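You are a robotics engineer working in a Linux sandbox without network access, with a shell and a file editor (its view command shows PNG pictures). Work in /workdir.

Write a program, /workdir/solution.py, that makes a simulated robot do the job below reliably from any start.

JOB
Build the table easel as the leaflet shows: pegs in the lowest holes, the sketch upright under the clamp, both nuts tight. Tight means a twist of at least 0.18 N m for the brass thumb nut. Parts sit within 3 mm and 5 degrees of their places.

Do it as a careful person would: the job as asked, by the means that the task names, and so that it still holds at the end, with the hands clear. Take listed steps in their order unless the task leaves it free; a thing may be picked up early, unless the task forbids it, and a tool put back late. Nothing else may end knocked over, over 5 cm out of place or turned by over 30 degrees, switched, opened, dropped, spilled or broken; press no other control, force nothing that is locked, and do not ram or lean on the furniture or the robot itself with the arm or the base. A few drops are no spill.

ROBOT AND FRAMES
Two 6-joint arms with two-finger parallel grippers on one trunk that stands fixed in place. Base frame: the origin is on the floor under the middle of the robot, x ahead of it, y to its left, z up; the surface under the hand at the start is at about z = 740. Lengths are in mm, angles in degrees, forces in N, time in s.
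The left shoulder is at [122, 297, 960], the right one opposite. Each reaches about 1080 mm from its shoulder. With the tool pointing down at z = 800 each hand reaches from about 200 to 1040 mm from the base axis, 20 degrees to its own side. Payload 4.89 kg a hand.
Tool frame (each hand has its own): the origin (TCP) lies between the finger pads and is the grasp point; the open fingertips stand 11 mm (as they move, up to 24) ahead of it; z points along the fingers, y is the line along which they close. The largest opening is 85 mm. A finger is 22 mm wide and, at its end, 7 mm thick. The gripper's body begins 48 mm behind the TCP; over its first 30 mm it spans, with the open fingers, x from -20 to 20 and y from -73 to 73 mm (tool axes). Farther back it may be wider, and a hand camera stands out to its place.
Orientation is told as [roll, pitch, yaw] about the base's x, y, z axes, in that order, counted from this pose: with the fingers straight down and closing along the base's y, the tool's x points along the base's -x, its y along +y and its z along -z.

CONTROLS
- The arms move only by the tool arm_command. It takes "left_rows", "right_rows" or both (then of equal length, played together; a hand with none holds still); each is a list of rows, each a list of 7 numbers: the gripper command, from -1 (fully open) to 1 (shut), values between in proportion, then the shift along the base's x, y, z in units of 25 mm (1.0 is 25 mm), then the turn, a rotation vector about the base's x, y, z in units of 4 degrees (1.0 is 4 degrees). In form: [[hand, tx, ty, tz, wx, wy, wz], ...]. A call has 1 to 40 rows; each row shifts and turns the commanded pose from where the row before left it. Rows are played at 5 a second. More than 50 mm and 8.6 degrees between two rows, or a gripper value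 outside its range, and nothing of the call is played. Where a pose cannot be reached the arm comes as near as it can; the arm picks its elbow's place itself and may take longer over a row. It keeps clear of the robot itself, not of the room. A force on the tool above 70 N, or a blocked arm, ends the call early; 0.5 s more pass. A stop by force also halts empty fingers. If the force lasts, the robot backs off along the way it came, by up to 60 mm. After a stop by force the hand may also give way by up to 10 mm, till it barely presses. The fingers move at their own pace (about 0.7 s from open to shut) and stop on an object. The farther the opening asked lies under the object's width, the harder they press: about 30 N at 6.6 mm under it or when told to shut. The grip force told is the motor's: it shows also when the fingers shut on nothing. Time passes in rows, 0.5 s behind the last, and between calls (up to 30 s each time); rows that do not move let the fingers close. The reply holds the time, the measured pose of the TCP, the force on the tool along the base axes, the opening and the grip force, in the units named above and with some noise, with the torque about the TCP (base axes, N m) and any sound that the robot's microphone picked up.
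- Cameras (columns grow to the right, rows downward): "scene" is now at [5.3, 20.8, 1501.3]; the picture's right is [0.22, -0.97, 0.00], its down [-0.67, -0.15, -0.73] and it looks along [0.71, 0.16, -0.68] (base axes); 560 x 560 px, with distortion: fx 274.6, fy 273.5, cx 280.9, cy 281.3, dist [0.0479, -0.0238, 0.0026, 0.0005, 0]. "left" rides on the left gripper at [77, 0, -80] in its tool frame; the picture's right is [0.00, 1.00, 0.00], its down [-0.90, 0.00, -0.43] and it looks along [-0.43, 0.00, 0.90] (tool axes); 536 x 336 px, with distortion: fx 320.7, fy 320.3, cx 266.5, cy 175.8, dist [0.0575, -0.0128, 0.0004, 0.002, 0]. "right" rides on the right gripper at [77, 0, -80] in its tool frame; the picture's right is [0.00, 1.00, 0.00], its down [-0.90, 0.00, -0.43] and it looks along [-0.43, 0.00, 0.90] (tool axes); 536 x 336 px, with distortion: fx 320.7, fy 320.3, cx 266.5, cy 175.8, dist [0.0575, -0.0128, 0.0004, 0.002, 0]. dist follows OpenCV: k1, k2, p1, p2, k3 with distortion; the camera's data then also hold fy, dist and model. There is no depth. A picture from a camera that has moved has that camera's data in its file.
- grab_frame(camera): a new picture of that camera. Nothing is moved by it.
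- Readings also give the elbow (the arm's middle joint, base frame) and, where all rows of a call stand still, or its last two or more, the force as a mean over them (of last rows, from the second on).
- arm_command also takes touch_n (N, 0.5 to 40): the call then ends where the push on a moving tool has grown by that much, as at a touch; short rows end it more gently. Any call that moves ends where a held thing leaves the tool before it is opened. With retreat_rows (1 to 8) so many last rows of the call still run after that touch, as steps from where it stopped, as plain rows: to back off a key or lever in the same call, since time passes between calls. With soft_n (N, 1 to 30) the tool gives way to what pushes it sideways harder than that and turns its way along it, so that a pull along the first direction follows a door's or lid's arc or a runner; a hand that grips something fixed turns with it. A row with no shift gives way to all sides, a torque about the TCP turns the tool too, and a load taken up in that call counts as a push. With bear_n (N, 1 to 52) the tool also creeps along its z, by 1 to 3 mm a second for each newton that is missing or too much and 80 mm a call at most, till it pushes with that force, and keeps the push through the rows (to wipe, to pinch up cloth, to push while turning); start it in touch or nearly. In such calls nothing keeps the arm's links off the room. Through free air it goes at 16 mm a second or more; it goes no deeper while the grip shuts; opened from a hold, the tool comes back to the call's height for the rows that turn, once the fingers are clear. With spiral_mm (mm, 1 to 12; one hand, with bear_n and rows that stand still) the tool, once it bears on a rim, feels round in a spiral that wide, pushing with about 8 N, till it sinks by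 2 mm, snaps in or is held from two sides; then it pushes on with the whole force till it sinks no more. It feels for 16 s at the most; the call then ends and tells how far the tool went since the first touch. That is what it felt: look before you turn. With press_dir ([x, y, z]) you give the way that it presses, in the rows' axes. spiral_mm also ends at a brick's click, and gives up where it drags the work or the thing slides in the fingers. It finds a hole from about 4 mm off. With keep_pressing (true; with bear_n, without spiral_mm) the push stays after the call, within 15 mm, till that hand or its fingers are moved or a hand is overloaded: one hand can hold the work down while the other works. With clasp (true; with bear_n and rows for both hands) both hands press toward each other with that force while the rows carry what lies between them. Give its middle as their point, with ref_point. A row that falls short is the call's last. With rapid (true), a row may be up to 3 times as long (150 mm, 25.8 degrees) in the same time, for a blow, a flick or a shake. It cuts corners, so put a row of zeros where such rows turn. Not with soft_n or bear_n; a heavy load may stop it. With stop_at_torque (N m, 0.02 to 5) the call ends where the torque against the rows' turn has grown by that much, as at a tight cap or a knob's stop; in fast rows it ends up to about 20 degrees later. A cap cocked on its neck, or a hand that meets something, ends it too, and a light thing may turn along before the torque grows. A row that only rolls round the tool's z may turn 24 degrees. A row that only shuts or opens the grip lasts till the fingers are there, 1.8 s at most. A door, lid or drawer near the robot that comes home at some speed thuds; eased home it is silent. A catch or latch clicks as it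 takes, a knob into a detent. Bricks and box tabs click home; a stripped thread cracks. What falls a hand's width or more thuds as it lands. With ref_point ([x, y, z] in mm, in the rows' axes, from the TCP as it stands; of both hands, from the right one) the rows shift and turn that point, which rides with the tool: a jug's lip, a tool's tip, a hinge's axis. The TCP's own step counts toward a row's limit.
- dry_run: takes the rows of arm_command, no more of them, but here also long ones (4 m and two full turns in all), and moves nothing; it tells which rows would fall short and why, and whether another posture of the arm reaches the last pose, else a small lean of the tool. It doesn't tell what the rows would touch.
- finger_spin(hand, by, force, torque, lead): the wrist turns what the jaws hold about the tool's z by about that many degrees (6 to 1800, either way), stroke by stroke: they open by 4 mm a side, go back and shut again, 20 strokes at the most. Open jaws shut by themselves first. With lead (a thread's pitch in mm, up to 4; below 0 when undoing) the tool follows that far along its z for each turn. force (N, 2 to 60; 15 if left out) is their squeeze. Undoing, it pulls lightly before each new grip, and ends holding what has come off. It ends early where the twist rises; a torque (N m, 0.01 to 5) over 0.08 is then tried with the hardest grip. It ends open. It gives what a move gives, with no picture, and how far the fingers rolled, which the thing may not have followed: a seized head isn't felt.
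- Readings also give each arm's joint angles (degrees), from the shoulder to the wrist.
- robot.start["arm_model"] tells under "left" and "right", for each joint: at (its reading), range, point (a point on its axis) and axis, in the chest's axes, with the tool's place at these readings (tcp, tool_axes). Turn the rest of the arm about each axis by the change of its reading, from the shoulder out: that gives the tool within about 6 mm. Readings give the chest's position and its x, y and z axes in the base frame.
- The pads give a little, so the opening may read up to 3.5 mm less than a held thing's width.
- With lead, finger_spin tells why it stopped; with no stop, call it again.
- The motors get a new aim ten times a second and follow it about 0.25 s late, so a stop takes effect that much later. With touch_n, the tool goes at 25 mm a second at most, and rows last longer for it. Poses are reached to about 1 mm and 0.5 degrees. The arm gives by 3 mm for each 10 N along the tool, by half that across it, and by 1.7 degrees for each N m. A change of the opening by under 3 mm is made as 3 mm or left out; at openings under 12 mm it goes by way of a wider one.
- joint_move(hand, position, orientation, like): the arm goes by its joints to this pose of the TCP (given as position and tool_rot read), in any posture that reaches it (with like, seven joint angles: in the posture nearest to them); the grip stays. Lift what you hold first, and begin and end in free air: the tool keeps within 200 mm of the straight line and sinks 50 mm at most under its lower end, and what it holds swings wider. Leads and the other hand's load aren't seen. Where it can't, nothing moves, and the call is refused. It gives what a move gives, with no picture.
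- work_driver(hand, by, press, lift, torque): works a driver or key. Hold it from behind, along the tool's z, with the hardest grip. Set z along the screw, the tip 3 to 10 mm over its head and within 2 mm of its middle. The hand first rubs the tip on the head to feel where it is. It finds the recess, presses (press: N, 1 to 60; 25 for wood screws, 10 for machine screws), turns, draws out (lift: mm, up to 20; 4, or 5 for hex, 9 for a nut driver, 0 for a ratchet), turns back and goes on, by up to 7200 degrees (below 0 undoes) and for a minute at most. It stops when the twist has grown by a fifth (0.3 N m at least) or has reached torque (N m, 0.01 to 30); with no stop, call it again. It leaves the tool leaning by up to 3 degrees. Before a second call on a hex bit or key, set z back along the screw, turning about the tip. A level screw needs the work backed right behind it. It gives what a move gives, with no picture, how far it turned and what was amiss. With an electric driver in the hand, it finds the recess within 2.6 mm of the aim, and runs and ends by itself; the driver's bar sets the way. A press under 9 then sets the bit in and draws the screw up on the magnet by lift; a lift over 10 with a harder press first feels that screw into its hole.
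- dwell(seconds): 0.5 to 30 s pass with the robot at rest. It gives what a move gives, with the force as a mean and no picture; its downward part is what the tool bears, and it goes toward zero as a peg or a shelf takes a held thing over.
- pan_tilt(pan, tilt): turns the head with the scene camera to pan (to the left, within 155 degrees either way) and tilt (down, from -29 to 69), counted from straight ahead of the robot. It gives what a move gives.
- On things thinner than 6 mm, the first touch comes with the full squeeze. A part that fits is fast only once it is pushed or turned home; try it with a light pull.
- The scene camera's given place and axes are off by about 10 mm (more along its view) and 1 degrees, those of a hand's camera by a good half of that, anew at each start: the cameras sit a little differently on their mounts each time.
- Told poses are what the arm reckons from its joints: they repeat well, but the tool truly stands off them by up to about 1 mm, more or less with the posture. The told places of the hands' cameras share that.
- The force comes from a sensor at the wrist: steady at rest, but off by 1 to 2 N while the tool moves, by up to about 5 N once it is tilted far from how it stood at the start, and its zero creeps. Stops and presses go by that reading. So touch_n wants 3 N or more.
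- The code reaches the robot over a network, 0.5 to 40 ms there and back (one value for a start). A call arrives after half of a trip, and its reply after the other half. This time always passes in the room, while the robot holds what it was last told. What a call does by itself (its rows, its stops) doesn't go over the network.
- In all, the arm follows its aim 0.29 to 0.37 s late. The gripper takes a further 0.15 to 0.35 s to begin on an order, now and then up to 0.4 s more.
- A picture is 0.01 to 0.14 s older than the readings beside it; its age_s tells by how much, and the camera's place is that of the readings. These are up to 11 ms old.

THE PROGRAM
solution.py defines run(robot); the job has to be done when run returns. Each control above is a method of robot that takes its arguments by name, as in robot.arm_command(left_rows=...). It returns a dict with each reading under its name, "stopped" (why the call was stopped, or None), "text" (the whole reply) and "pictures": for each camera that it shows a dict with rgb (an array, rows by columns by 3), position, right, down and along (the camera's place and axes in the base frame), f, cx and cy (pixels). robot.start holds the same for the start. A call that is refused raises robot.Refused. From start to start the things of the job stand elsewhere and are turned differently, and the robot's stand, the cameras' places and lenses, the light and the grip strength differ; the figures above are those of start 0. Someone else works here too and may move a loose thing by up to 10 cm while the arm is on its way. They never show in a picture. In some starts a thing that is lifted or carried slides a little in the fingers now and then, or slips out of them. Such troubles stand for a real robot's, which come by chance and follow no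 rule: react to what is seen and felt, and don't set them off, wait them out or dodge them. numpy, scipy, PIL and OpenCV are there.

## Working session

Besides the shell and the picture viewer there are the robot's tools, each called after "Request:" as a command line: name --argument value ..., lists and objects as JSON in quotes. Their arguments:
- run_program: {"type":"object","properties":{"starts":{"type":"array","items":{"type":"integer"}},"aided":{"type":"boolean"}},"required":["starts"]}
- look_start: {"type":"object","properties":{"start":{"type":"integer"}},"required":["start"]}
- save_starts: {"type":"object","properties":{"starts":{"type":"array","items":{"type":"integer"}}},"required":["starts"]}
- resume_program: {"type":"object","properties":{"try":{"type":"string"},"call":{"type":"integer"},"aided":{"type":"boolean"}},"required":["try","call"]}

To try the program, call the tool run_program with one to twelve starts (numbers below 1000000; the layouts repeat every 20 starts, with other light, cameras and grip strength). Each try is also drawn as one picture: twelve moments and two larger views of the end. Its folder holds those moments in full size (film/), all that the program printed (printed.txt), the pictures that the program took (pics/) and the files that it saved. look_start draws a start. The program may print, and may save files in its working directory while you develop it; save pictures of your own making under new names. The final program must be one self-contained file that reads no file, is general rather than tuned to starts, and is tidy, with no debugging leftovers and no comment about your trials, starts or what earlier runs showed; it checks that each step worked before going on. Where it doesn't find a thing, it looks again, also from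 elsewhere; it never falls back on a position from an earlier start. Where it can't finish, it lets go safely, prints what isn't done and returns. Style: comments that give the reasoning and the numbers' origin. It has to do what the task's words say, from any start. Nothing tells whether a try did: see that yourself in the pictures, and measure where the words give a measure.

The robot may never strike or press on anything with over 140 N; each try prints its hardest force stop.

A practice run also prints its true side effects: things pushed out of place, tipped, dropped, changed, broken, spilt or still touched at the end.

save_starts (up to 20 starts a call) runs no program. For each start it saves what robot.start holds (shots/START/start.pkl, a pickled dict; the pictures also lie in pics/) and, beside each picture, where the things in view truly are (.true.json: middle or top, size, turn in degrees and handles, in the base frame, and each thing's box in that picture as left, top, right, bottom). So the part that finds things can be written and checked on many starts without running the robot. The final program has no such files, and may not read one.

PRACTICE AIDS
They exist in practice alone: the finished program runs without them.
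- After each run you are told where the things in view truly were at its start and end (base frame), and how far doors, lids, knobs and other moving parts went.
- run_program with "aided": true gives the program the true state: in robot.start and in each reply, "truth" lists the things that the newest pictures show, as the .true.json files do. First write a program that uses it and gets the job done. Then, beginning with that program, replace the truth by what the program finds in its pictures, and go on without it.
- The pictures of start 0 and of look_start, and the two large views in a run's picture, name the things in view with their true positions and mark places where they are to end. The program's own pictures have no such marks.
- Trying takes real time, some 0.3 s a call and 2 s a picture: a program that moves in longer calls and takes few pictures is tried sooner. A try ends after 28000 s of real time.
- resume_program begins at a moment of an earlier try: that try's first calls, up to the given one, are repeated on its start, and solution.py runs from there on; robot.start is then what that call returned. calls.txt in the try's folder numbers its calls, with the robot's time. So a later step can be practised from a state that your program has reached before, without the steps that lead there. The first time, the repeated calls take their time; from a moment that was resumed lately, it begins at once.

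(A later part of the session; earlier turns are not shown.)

Request:
run_program --starts '[23,25]' --aided true

```text
start 23: the program ran to its end; ended at 159 s after 100 calls; force stops 0; side effects: none; picture: runs/032_start23/film.png
truly, at the start (base frame, mm): easel base middle [697.0, 21.0, 770.0], turned -61.0 degrees; canvas ledge middle [695.0, 394.0, 749.0], turned 89.0 degrees; sketched canvas middle [832.0, -257.0, 811.0], turned -76.0 degrees; canvas clamp middle [789.0, 333.0, 749.0], turned -89.0 degrees; top rail middle [853.0, 297.0, 746.0], turned -91.0 degrees; steel water cup middle [726.0, -384.0, 765.0], turned -4.0 degrees; easel upright middle [537.0, 342.0, 748.0], turned 12.0 degrees; ledge peg middle [878.0, -40.0, 764.0], turned -96.0 degrees; brass washer middle [568.0, -176.0, 769.0], turned -89.0 degrees; easel upright middle [610.0, 311.0, 748.0], turned 2.0 degrees; ledge peg middle [899.0, -111.0, 764.0], turned 118.0 degrees; brass washer middle [569.0, -231.0, 769.0], turned -89.0 degrees; brass thumb nut middle [567.0, -306.0, 767.0], turned -89.0 degrees; brass thumb nut middle [623.0, -305.0, 767.0], turned -89.0 degrees; small parts block middle [593.0, -246.0, 754.0], turned -89.0 degrees; canvas holder middle [832.0, -257.0, 755.0], turned -76.0 degrees
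truly, at the end (base frame, mm): easel base middle [697.0, 21.0, 770.0], turned -61.0 degrees; canvas ledge middle [695.0, 394.0, 749.0], turned 89.0 degrees; sketched canvas middle [832.0, -257.0, 811.0], turned -76.0 degrees; canvas clamp middle [789.0, 333.0, 749.0], turned -89.0 degrees; top rail middle [853.0, 297.0, 746.0], turned -91.0 degrees; easel upright middle [537.0, 342.0, 748.0], turned 12.0 degrees; ledge peg middle [878.0, -40.0, 764.0], turned -96.0 degrees; brass washer middle [596.0, -400.0, 741.0], turned -29.0 degrees; easel upright middle [610.0, 311.0, 748.0], turned 2.0 degrees; ledge peg middle [899.0, -111.0, 764.0], turned 118.0 degrees; brass thumb nut middle [567.0, -306.0, 767.0], turned -89.0 degrees; brass thumb nut middle [623.0, -305.0, 767.0], turned -89.0 degrees; small parts block middle [593.0, -246.0, 754.0], turned -89.0 degrees; canvas holder middle [832.0, -257.0, 755.0], turned -76.0 degrees

start 25: the program ran to its end; ended at 137 s after 82 calls; force stops 0; side effects: none; picture: runs/032_start25/film.png
truly, at the start (base frame, mm): easel base middle [932.0, 49.0, 770.0], turned -175.0 degrees; canvas ledge middle [689.0, 314.0, 749.0], turned -86.0 degrees; sketched canvas middle [866.0, -170.0, 811.0], turned -80.0 degrees; canvas clamp middle [839.0, 271.0, 749.0], turned -84.0 degrees; top rail middle [857.0, 476.0, 746.0], turned -99.0 degrees; steel water cup middle [735.0, 88.0, 765.0], turned 91.0 degrees; easel upright middle [583.0, 435.0, 748.0], turned -1.0 degrees; ledge peg middle [561.0, -305.0, 764.0], turned 68.0 degrees; brass washer middle [588.0, -52.0, 769.0], turned -105.0 degrees; easel upright middle [627.0, 383.0, 748.0], turned 1.0 degrees; ledge peg middle [698.0,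 -189.0, 764.0], turned -15.0 degrees; brass washer middle [574.0, -106.0, 769.0], turned -105.0 degrees; brass thumb nut middle [551.0, -177.0, 767.0], turned -105.0 degrees; brass thumb nut middle [605.0, -191.0, 767.0], turned -105.0 degrees; small parts block middle [593.0, -126.0, 754.0], turned -105.0 degrees
truly, at the end (base frame, mm): easel base middle [932.0, 49.0, 770.0], turned -175.0 degrees; canvas ledge middle [689.0, 314.0, 749.0], turned -86.0 degrees; sketched canvas middle [866.0, -170.0, 811.0], turned -80.0 degrees; canvas clamp middle [839.0, 271.0, 749.0], turned -84.0 degrees; top rail middle [857.0, 476.0, 746.0], turned -99.0 degrees; steel water cup middle [735.0, 88.0, 765.0], turned 91.0 degrees; easel upright middle [583.0, 435.0, 748.0], turned -1.0 degrees; ledge peg middle [535.0, -328.0, 747.0], turned 132.0 degrees; brass washer middle [605.0, -258.0, 741.0], turned -97.0 degrees; easel upright middle [627.0, 383.0, 748.0], turned 1.0 degrees; ledge peg middle [698.0, -189.0, 764.0], turned -15.0 degrees; brass washer middle [574.0, -106.0, 769.0], turned -105.0 degrees; brass thumb nut middle [551.0, -177.0, 767.0], turned -105.0 degrees; brass thumb nut middle [591.0, -138.0, 767.0], turned -106.0 degrees; small parts block middle [593.0, -126.0, 754.0], turned -105.0 degrees; canvas holder middle [866.0, -170.0, 755.0], turned -80.0 degrees
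```

```bash
cd /workdir/runs; for d in 032_*; do echo "== $d"; grep "VAR\|LIFTED\|TROUBLE" $d/log.txt | sed 's/  */ /g' | cut -c1-150; done
```

```text
== 032_start23
 119.5 VAR 28 18 0 45 0 touch -0.59 0.40 pressed -0.59 0.40 shut -0.29 0.99 w 18.00 0.60
 122.3 LIFTED w 17.70 0.00 0.24
 140.4 VAR 28 0 0 45 0 touch -1.11 0.70 pressed -1.11 0.70 shut -0.71 0.33 w 0.00 20.90
 143.1 LIFTED w 0.00 20.60 0.00
 150.1 TROUBLE the washer is not where it was
 151.6 TROUBLE the washer is not where it was
 152.7 TROUBLE the washer is not where it was
 154.3 TROUBLE the washer is not where it was
 156.0 TROUBLE the washer is not where it was
 157.5 TROUBLE the washer is not where it was
 158.6 TROUBLE the washer is not where it was
== 032_start25
 99.3 VAR 28 18 0 45 0 touch -0.24 0.80 pressed -0.24 0.80 shut 0.06 1.88 w 18.30 0.20
 102.2 LIFTED w 17.90 0.00 0.25
 118.2 VAR 28 0 0 45 0 touch -0.56 1.20 pressed -0.56 1.20 shut -0.36 0.80 w 0.00 24.70
 121.1 LIFTED w 0.00 24.90 0.00
 128.2 TROUBLE the washer is not where it was
 129.7 TROUBLE the washer is not where it was
 130.8 TROUBLE the washer is not where it was
 132.5 TROUBLE the washer is not where it was
 134.2 TROUBLE the washer is not where it was
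 135.7 TROUBLE the washer is not where it was
 136.8 TROUBLE the washer is not where it was
```

```bash
cd /workdir/dev; cat > z_skim.py <<'EOF'
def run(robot):
    job=Job(robot); DEV['W']=job
    job.survey(0); job.measure(); checkpoint(job,2)
    th=job.loose('washer')[0]; hold=[h for h in job.holds(th,th.pose) if h.grip.cost==0][0]; arm=hold.arm
    sk=[g for g in grips('washer') if g.skims]
    spot=next(s for s in job.free_spots(th) if job.holds(th,s,[Hold(0,arm,g) for g in sk]) and s[1,3]*arm.sign>100 and min(np.hypot(*(t.middle()-s[:3,3])[:2]) for t in job.things if t is not th)>110)
    job.take(th,hold); job.set_down(arm,moved(spot,(0,0,3))); th.pose=spot; checkpoint(job,3)
    for ask,bear,lean,off in VAR:
        try:
            r=robot.grab_frame(camera=arm.side); c=min((t['centre'] for t in r['truth'] if t['name']=='brass washer'),key=lambda c:np.linalg.norm(c-th.pose[:3,3]),default=None)
            if c is not None and c[2]<745: th.pose=shift(c[0],c[1],0)
            th.pose[2,3]=job.table+.2
            gs=[Grip(w@shift(-np.sign(lean)*(11*np.cos(np.radians(lean))+off),0,1.3),21,lean,0,0) for w in all_round(15)]
            hs=job.holds(th,th.pose,[Hold(0,arm,g) for g in gs])
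            if not hs: log('VAR',ask,bear,lean,off,'no hold'); continue
            g=hs[0].grip
            arm.opening=28; job.travel(arm,moved(th.pose@g.entry,(0,0,HOVER))); job.sight(arm,th)
            T=moved(th.pose@g.entry,(0,0,-1.3)); arm.line(moved(T,(0,0,6)),10); arm.settle(moved(T,(0,0,4))); arm.line(moved(T,(0,0,-6)),0.5,touch_n=3); z0=arm.pose[2,3]-T[2,3]; f0=arm.force[2]
            if bear: arm.line(moved(arm.aim,(0,0,-0.3*bear)),1)
            z1=arm.pose[2,3]-T[2,3]; f1=arm.force[2]; arm.opening=ask
            arm.play([arm.aim]*8)
            msg=['VAR',ask,bear,lean,off,'touch',z0,'pressed',z1,f1,'shut',arm.pose[2,3]-T[2,3],arm.force[2],'w',arm.width,arm.squeeze]
            held=inv(arm.pose)@th.pose; arm.line(moved(arm.pose,(0,0,40)),4); w=arm.width,arm.squeeze; arm.play([moved(arm.aim,(0,20*(k%4>1),0)) for k in range(25)]); v=arm.look(); shot('var',v,[Thing('washer',arm.pose@held)])
            log(*msg,'| LIFTED',*w,arm.squeeze,'share',fit([v],[Thing('washer',arm.pose@held)],arm.pose@held,(2,2,1,1,1,1))[1])
            arm.line(moved(T,(0,0,2.5)),6); arm.jaws(33); arm.line(moved(T,(0,0,HOVER)),12)
        except Trouble as e: log('TROUBLE',e)
VAR=[(a,b,l,0) for l in (45,58,30) for a,b in ((20.3,0),(19.7,0),(19.2,0),(19.7,8))]+[(19,8,45,0),(19,0,58,0),(18,0,58,0),(18,8,58,0)]
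EOF
python3 build.py z_skim.py
```

```text
1975 lines
```

Request:
run_program --starts '[23,25,26]' --aided true

```text
start 23: the program ran to its end; ended at 546 s after 309 calls; force stops 0; side effects: none; picture: runs/033_start23/film.png
truly, at the start (base frame, mm): easel base middle [697.0, 21.0, 770.0], turned -61.0 degrees; canvas ledge middle [695.0, 394.0, 749.0], turned 89.0 degrees; sketched canvas middle [832.0, -257.0, 811.0], turned -76.0 degrees; canvas clamp middle [789.0, 333.0, 749.0], turned -89.0 degrees; top rail middle [853.0, 297.0, 746.0], turned -91.0 degrees; steel water cup middle [726.0, -384.0, 765.0], turned -4.0 degrees; easel upright middle [537.0, 342.0, 748.0], turned 12.0 degrees; ledge peg middle [878.0, -40.0, 764.0], turned -96.0 degrees; brass washer middle [568.0, -176.0, 769.0], turned -89.0 degrees; easel upright middle [610.0, 311.0, 748.0], turned 2.0 degrees; ledge peg middle [899.0, -111.0, 764.0], turned 118.0 degrees; brass washer middle [569.0, -231.0, 769.0], turned -89.0 degrees; brass thumb nut middle [567.0, -306.0, 767.0], turned -89.0 degrees; brass thumb nut middle [623.0, -305.0, 767.0], turned -89.0 degrees; small parts block middle [593.0, -246.0, 754.0], turned -89.0 degrees; canvas holder middle [832.0, -257.0, 755.0], turned -76.0 degrees
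truly, at the end (base frame, mm): easel base middle [697.0, 21.0, 770.0], turned -61.0 degrees; canvas ledge middle [695.0, 394.0, 749.0], turned 89.0 degrees; sketched canvas middle [832.0, -257.0, 811.0], turned -76.0 degrees; canvas clamp middle [789.0, 333.0, 749.0], turned -89.0 degrees; top rail middle [853.0, 297.0, 746.0], turned -91.0 degrees; steel water cup middle [726.0, -384.0, 765.0], turned -4.0 degrees; easel upright middle [537.0, 342.0, 748.0], turned 12.0 degrees; ledge peg middle [878.0, -40.0, 764.0], turned -96.0 degrees; brass washer middle [603.0, -417.0, 741.0], turned -56.0 degrees; easel upright middle [610.0, 311.0, 748.0], turned 2.0 degrees; ledge peg middle [899.0, -111.0, 764.0], turned 118.0 degrees; brass washer middle [569.0, -231.0, 769.0], turned -89.0 degrees; brass thumb nut middle [567.0, -306.0, 767.0], turned -89.0 degrees; brass thumb nut middle [623.0, -305.0, 767.0], turned -89.0 degrees; small parts block middle [593.0, -246.0, 754.0], turned -89.0 degrees; canvas holder middle [832.0, -257.0, 755.0], turned -76.0 degrees

start 25: the program ran to its end; ended at 560 s after 302 calls; force stops 0; side effects: none; picture: runs/033_start25/film.png
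truly, at the start (base frame, mm): easel base middle [932.0, 49.0, 770.0], turned -175.0 degrees; canvas ledge middle [689.0, 314.0, 749.0], turned -86.0 degrees; sketched canvas middle [866.0, -170.0, 811.0], turned -80.0 degrees; canvas clamp middle [839.0, 271.0, 749.0], turned -84.0 degrees; top rail middle [857.0, 476.0, 746.0], turned -99.0 degrees; steel water cup middle [735.0, 88.0, 765.0], turned 91.0 degrees; easel upright middle [583.0, 435.0, 748.0], turned -1.0 degrees; ledge peg middle [561.0, -305.0, 764.0], turned 68.0 degrees; brass washer middle [588.0, -52.0, 769.0], turned -105.0 degrees; easel upright middle [627.0, 383.0, 748.0], turned 1.0 degrees; ledge peg middle [698.0, -189.0, 764.0], turned -15.0 degrees; brass washer middle [574.0, -106.0, 769.0], turned -105.0 degrees; brass thumb nut middle [551.0, -177.0, 767.0], turned -105.0 degrees; brass thumb nut middle [605.0, -191.0, 767.0], turned -105.0 degrees; small parts block middle [593.0, -126.0, 754.0], turned -105.0 degrees
truly, at the end (base frame, mm): easel base middle [932.0, 49.0, 770.0], turned -175.0 degrees; canvas ledge middle [689.0, 314.0, 749.0], turned -86.0 degrees; sketched canvas middle [866.0, -170.0, 811.0], turned -80.0 degrees; canvas clamp middle [839.0, 271.0, 749.0], turned -84.0 degrees; top rail middle [857.0, 476.0, 746.0], turned -99.0 degrees; steel water cup middle [735.0, 88.0, 765.0], turned 91.0 degrees; easel upright middle [583.0, 435.0, 748.0], turned -1.0 degrees; ledge peg middle [561.0, -305.0, 764.0], turned 68.0 degrees; brass washer middle [599.0, -424.0, 741.0], turned -110.0 degrees; easel upright middle [627.0, 383.0, 748.0], turned 1.0 degrees; ledge peg middle [698.0, -189.0, 764.0], turned -15.0 degrees; brass thumb nut middle [551.0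, -177.0, 767.0], turned -105.0 degrees; brass thumb nut middle [605.0, -191.0, 767.0], turned -105.0 degrees; small parts block middle [593.0, -126.0, 754.0], turned -105.0 degrees; canvas holder middle [866.0, -170.0, 755.0], turned -80.0 degrees

start 26: the program ran to its end; ended at 544 s after 306 calls; force stops 0; side effects: none; picture: runs/033_start26/film.png
truly, at the start (base frame, mm): easel base middle [816.0, 26.0, 770.0], turned -82.0 degrees; canvas ledge middle [752.0, 315.0, 749.0], turned -89.0 degrees; sketched canvas middle [828.0, -266.0, 811.0], turned -109.0 degrees; canvas clamp middle [822.0, 295.0, 749.0], turned -90.0 degrees; top rail middle [879.0, 314.0, 746.0], turned -90.0 degrees; steel water cup middle [669.0, 1.0, 765.0], turned -102.0 degrees; easel upright middle [575.0, 291.0, 748.0], turned 7.0 degrees; ledge peg middle [767.0, -135.0, 764.0], turned -99.0 degrees; brass washer middle [640.0, -261.0, 769.0], turned -90.0 degrees; easel upright middle [639.0, 329.0, 748.0], turned 5.0 degrees; ledge peg middle [695.0, -151.0, 764.0], turned 86.0 degrees; brass washer middle [640.0, -316.0, 769.0], turned -90.0 degrees; brass thumb nut middle [636.0, -391.0, 767.0], turned -90.0 degrees; brass thumb nut middle [692.0, -391.0, 767.0], turned -90.0 degrees; small parts block middle [664.0, -331.0, 754.0], turned -90.0 degrees; canvas holder middle [828.0, -266.0, 755.0], turned -109.0 degrees
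truly, at the end (base frame, mm): easel base middle [816.0, 26.0, 770.0], turned -82.0 degrees; canvas ledge middle [752.0, 315.0, 749.0], turned -89.0 degrees; sketched canvas middle [828.0, -266.0, 811.0], turned -109.0 degrees; canvas clamp middle [822.0, 295.0, 749.0], turned -90.0 degrees; top rail middle [879.0, 314.0, 746.0], turned -90.0 degrees; steel water cup middle [669.0, 1.0, 765.0], turned -102.0 degrees; easel upright middle [575.0, 291.0, 748.0], turned 7.0 degrees; ledge peg middle [767.0, -135.0, 764.0], turned -99.0 degrees; brass washer middle [599.0, -509.0, 741.0], turned -68.0 degrees; easel upright middle [639.0, 329.0, 748.0], turned 5.0 degrees; ledge peg middle [695.0, -151.0, 764.0], turned 86.0 degrees; brass washer middle [640.0, -316.0, 769.0], turned -90.0 degrees; brass thumb nut middle [636.0, -391.0, 767.0], turned -90.0 degrees; brass thumb nut middle [692.0, -391.0, 767.0], turned -90.0 degrees; small parts block middle [664.0, -331.0, 754.0], turned -90.0 degrees; canvas holder middle [828.0, -266.0, 755.0], turned -109.0 degrees
```

```bash
cd /workdir/runs; for d in 033_*; do echo "== $d"; grep "VAR\|TROUBLE" $d/log.txt | sed 's/  */ /g' | cut -c7-150; done
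```

```text
== 033_start23
 VAR 20.30 0 45 0 touch 0.57 pressed 0.57 0.40 shut 0.87 0.82 w 20.30 0.20 | LIFTED 20.30 0.10 0.00 share 0.20
 VAR 19.70 0 45 0 touch 0.23 pressed 0.23 -0.10 shut 0.53 0.70 w 20.00 0.90 | LIFTED 20.00 0.40 0.70 share 0.93
 VAR 19.20 0 45 0 touch 0.42 pressed 0.42 0.60 shut 0.72 1.10 w 19.70 1.40 | LIFTED 19.70 1.70 1.40 share 0.92
 VAR 19.70 8 45 0 touch 0.21 pressed 0.21 6.10 shut 0.51 6.44 w 19.70 2.50 | LIFTED 19.70 1.90 2.10 share 0.92
 VAR 20.30 0 58 0 touch 0.32 pressed 0.32 2.30 shut 0.52 2.58 w 20.90 1.20 | LIFTED 20.90 1.10 1.00 share 0.82
 VAR 19.70 0 58 0 touch 0.31 pressed 0.31 2.10 shut 0.51 2.30 w 20.30 1.20 | LIFTED 20.00 0.10 0.10 share 0.14
 VAR 19.20 0 58 0 touch 0.32 pressed 0.32 2.30 shut 0.52 2.78 w 19.70 2.00 | LIFTED 19.70 1.50 1.70 share 0.81
 VAR 19.70 8 58 0 touch 0.41 pressed 0.31 8.70 shut 0.51 11.17 w 19.70 3.00 | LIFTED 19.70 1.50 2.30 share 0.79
 VAR 20.30 0 30 0 touch 0.31 pressed 0.31 0.60 shut 0.71 1.30 w 20.30 0.70 | LIFTED 20.30 0.00 0.10 share 0.24
 VAR 19.70 0 30 0 touch 0.29 pressed 0.29 0.20 shut 0.69 1.00 w 19.70 0.60 | LIFTED 19.10 0.10 0.00 share 0.29
 VAR 19.20 0 30 0 touch 0.31 pressed 0.31 0.00 shut 0.71 0.71 w 19.70 0.90 | LIFTED 19.70 0.50 0.60 share 0.93
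 VAR 19.70 8 30 0 touch 0.33 pressed 0.33 5.40 shut 0.63 5.97 w 20.30 2.20 | LIFTED 19.70 0.00 0.10 share 0.23
 VAR 19 8 45 0 touch 0.43 pressed 0.33 5.10 shut 0.63 5.97 w 19.70 4.40 | LIFTED 19.70 4.20 3.50 share 0.93
 VAR 19 0 58 0 touch 0.39 pressed 0.39 1.70 shut 0.59 1.95 w 19.70 0.90 | LIFTED 19.70 1.30 1.00 share 0.88
 VAR 18 0 58 0 touch 0.52 pressed 0.52 1.80 shut 0.72 1.44 w 19.70 17.90 | LIFTED 19.70 18.60 17.70 share 0.83
 VAR 18 8 58 0 touch 0.43 pressed 0.23 8.60 shut 0.43 10.43 w 19.70 16.70 | LIFTED 19.70 17.20 17.10 share 0.79
== 033_start25
 VAR 20.30 0 45 0 touch -0.28 pressed -0.28 0.60 shut 0.02 0.72 w 19.90 0.00 | LIFTED 19.90 0.10 0.00 share 0.25
 VAR 19.70 0 45 0 touch -0.12 pressed -0.12 1.00 shut 0.18 1.66 w 19.90 0.10 | LIFTED 19.90 0.10 0.10 share 0.23
 VAR 19.20 0 45 0 touch -0.24 pressed -0.24 1.20 shut 0.06 1.59 w 19.90 2.10 | LIFTED 19.90 1.90 2.40 share 0.93
 VAR 19.70 8 45 0 touch -0.15 pressed -0.15 6.20 shut -0.05 9.22 w 19.90 4.80 | LIFTED 19.90 4.30 4.60 share 0.93
 VAR 20.30 0 58 0 touch -0.25 pressed -0.25 1.80 shut 0.05 1.60 w 20.30 0.00 | LIFTED 20.30 0.00 0.10 share 0.12
 VAR 19.70 0 58 0 touch -0.35 pressed -0.35 1.60 shut -0.05 1.55 w 19.50 1.60 | LIFTED 19.50 0.50 1.20 share 0.84
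 VAR 19.20 0 58 0 touch -0.02 pressed -0.02 1.40 shut 0.18 1.54 w 19.50 0.10 | LIFTED 19.50 0.00 0.00 share 0.21
 VAR 19.70 8 58 0 touch -0.00 pressed -0.00 6.20 shut 0.10 8.89 w 19.50 4.90 | LIFTED 19.50 5.00 5.10 share 0.78
 VAR 20.30 0 30 0 touch -0.13 pressed -0.13 0.70 shut 0.27 1.14 w 20.30 0.30 | LIFTED 20.30 0.10 0.10 share 0.30
 VAR 19.70 0 30 0 touch -0.32 pressed -0.32 1.30 shut 0.08 1.75 w 19.50 1.10 | LIFTED 19.50 0.90 1.10 share 0.92
 VAR 19.20 0 30 0 touch -0.13 pressed -0.13 0.10 shut 0.27 0.50 w 19.50 0.20 | LIFTED 19.50 0.00 0.20 share 0.31
 VAR 19.70 8 30 0 touch -0.28 pressed -0.28 5.90 shut 0.02 8.34 w 19.50 5.00 | LIFTED 19.50 4.60 5.00 share 0.92
 VAR 19 8 45 0 touch -0.02 pressed -0.12 6.60 shut 0.08 7.71 w 19.50 1.20 | LIFTED 19.50 0.40 0.70 share 0.92
 VAR 19 0 58 0 touch -0.00 pressed -0.00 2.00 shut 0.30 1.94 w 19.50 0.20 | LIFTED 19.50 0.00 0.10 share 0.18
 VAR 18 0 58 0 touch -0.02 pressed -0.02 1.10 shut 0.18 0.70 w 19.50 17.30 | LIFTED 19.50 16.80 16.90 share 0.77
 VAR 18 8 58 0 touch -0.24 pressed -0.34 6.00 shut 0.06 8.51 w 19.10 17.40 | LIFTED 19.10 17.10 16.90 share 0.86
== 033_start26
 VAR 20.30 0 45 0 touch 0.40 pressed 0.40 1.30 shut 0.70 1.70 w 20.30 0.90 | LIFTED 20.30 0.70 1.10 share 0.93
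 VAR 19.70 0 45 0 touch 0.68 pressed 0.68 1.30 shut 0.98 1.94 w 20.00 1.30 | LIFTED 20.00 1.40 1.10 share 0.93
 VAR 19.20 0 45 0 touch 0.59 pressed 0.59 1.70 shut 0.89 1.69 w 20.00 2.10 | LIFTED 20.00 1.60 2.30 share 0.93
 VAR 19.70 8 45 0 touch 0.58 pressed 0.48 6.70 shut 0.88 7.73 w 19.60 4.00 | LIFTED 19.60 5.00 4.20 share 0.93
 VAR 20.30 0 58 0 touch 0.60 pressed 0.60 1.50 shut 0.80 1.46 w 20.00 0.00 | LIFTED 20.00 0.00 0.00 share 0.20
 VAR 19.70 0 58 0 touch 0.70 pressed 0.70 1.30 shut 0.90 1.84 w 19.60 3.80 | LIFTED 19.60 3.50 3.90 share 0.92
 VAR 19.20 0 58 0 touch 0.60 pressed 0.60 1.80 shut 0.90 1.55 w 19.60 0.90 | LIFTED 19.60 1.40 1.80 share 0.90
 VAR 19.70 8 58 0 touch 0.62 pressed 0.52 7.00 shut 0.62 7.69 w 19.60 2.50 | LIFTED 19.60 2.10 2.90 share 0.92
 VAR 20.30 0 30 0 touch 0.41 pressed 0.41 1.40 shut 0.81 1.78 w 20.30 0.20 | LIFTED 20.30 0.20 0.00 share 0.21
 VAR 19.70 0 30 0 touch 0.91 pressed 0.91 2.00 shut 1.31 2.01 w 19.60 0.10 | LIFTED 19.30 0.30 0.10 share 0.93
 VAR 19.20 0 30 0 touch 0.79 pressed 0.79 1.40 shut 1.19 1.90 w 19.60 0.30 | LIFTED 19.30 0.00 0.10 share 0.18
 VAR 19.70 8 30 0 touch 0.67 pressed 0.57 5.90 shut 0.87 6.96 w 19.30 2.70 | LIFTED 19.30 2.50 2.20 share 0.93
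 VAR 19 8 45 0 touch 0.79 pressed 0.69 6.60 shut 0.89 7.36 w 19.60 1.70 | LIFTED 19.30 0.70 0.30 share 0.92
 VAR 19 0 58 0 touch 0.53 pressed 0.53 1.20 shut 0.73 1.56 w 19.60 0.10 | LIFTED 19.60 0.00 0.10 share 0.17
 VAR 18 0 58 0 touch 0.63 pressed 0.63 1.20 shut 0.83 0.86 w 19.30 16.40 | LIFTED 19.30 17.10 16.70 share 0.87
 VAR 18 8 58 0 touch 0.80 pressed 0.70 6.90 shut 0.90 9.23 w 19.30 17.10 | LIFTED 19.30 16.80 17.30 share 0.87
```

```bash
cd /workdir/dev
python3 - <<'EOF'
import pickle,cv2,numpy as np,sys
sys.path.insert(0,'.')
from mont import mont
ims=[pickle.load(open(f'/workdir/runs/030_start22/v{n:03d}.pkl','rb'))['rgb'][:,:,::-1].copy() for n in (26,32,33,35)]
mont(ims,'/workdir/m0.png',2,0.9)
EOF
tail -5 ../runs/030_start22/log.txt; cat ../runs/030_start22/printed.txt | tail -3
```

```text
 147.0 DROP canvas row 1 from [ 897.86 -241.05  748.59] near [ 805.24 -181.97  966.38]
 150.4   arrived 0.81 0.41
 167.8   arrived 1.15 0.22
 182.3 TOUR views 26 37
 185.3   arrived 2.14 0.41
```

View /workdir/m0.png

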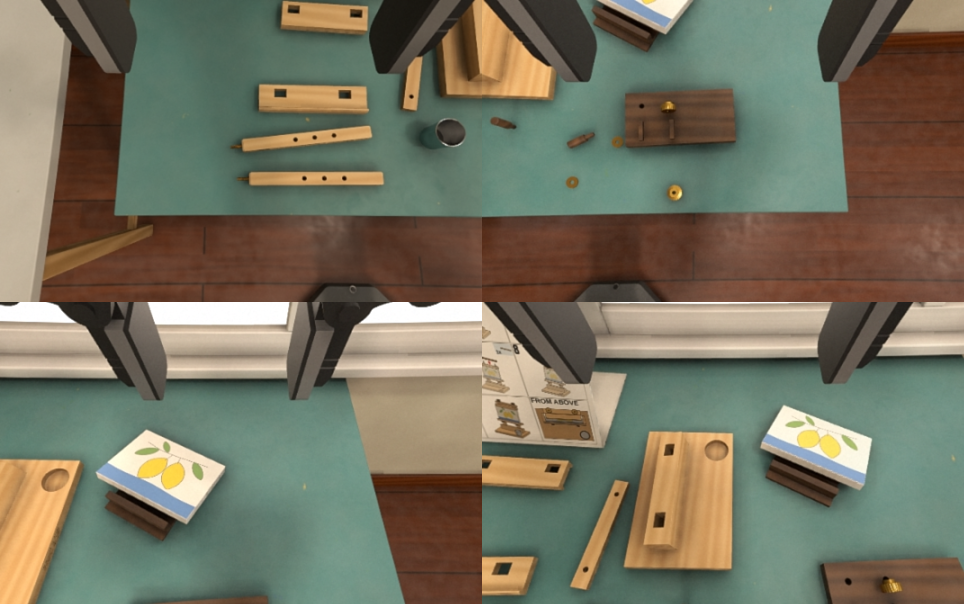

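```bash
cd /workdir/dev; python3 - <<'EOF'
import glob,re,numpy as np,collections
np.set_printoptions(precision=1,suppress=True,linewidth=200)
D=collections.defaultdict(list); P=[]
for f in sorted(glob.glob('/workdir/runs/02[68]*/log.txt')):
    for l in open(f):
        w=l.split()
        if len(w)<2: continue
        if w[1]=='take': k=w[2]
        elif w[1]=='result': D[k].append([float(x) for x in re.findall(r'-?\d+\.?\d*',l)[1:]])
        elif w[1]=='depth': P.append(float(w[2]))
for k,v in D.items():
    v=np.array(v); print(k,len(v),'z',np.sort(v[:,2])[[0,1,len(v)//2,-3,-2,-1]],'xy',np.sort(np.hypot(v[:,0],v[:,1]))[-3:],'ang',np.sort(np.linalg.norm(v[:,3:6],axis=1))[-2:],'edges',(100*np.sort(v[:,6])[:3]))
print(np.sort(P))
EOF
```

```text
upright 28 z [-0.6 -0.5  0.3  0.6  0.7  0.8] xy [0.6 0.6 0.8] ang [0.4 0.5] edges [89. 89. 89.]
peg 21 z [-1.  -0.6  0.1  1.2  1.3  3.1] xy [0.9 0.9 1.1] ang [0.7 0.9] edges [69. 70. 73.]
ledge 9 z [-2.2 -1.8 -1.  -0.5 -0.3  0.1] xy [0.9 1.  2.1] ang [0.7 0.9] edges [71. 78. 81.]
canvas 9 z [-2.5 -2.3 -1.8 -1.5 -1.1 -1. ] xy [0.7 0.7 1.2] ang [0.5 0.8] edges [93. 93. 94.]
clamp 9 z [-2.5 -2.  -0.9 -0.1 -0.   0.2] xy [0.7 1.  1.4] ang [0.9 1. ] edges [86. 88. 92.]
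rail 9 z [-2.  -1.7 -0.6 -0.2  0.4  0.8] xy [1.3 2.4 2.5] ang [0.8 1. ] edges [77. 82. 88.]
washer 17 z [-1.4 -1.1 -0.   0.6  0.7  0.9] xy [1.3 1.7 2.7] ang [0.3 0.3] edges [74. 76. 78.]
nut 15 z [-1.1 -1.   0.   1.1  1.3  1.3] xy [1.8 1.8 2. ] ang [0.3 0.3] edges [85. 86. 87.]
cup 7 z [-0.6 -0.5  1.2  1.4  1.6  1.7] xy [0.4 0.6 0.9] ang [0.3 0.4] edges [90. 90. 90.]
[-2.3 -0.6 -0.2 -0.1 -0.   0.9  1.1  1.1  1.1  1.6  1.7  1.8  2.3  3.1  3.2  3.2  3.6 11.6 11.7 11.9 12.1]
```

```bash
cd /workdir/dev; cat > t_lies.py <<'EOF'
# zooms of the close-ups of dropped things: t_lies.py KIND [minimum tilt]
from vw import *
import sys
from mont import mont
ims=[]
for f in sorted(glob.glob('/workdir/runs/030_*/lies.pkl')):
    for k,t,a,b in pickle.load(open(f,'rb'))['lies']:
        if k==sys.argv[1] and b>=a+4 and t['tilt']>=int(sys.argv[2]):
            for n in range(a,a+5):
                W,arm,v=load(None,f[:-8]+f'v{n:03d}.pkl'); h=int(sys.argv[3]); ims.append(cv2.resize(zoom(v,[],t['centre'],h,4)[::-1,::-1].copy(),(190,190),interpolation=cv2.INTER_AREA))
mont(ims[:int(sys.argv[4])*5],'/workdir/m0.png',5,1,flip=False)
EOF
python3 t_lies.py cup 50 70 3; cp ../m0.png /tmp/c.png; python3 t_lies.py nut 50 36 3; python3 -c "
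import cv2,numpy as np
cv2.imwrite('/workdir/m0.png',np.vstack([cv2.imread('/tmp/c.png'),cv2.imread('/workdir/m0.png')]))"
```

```text
(no output)
```

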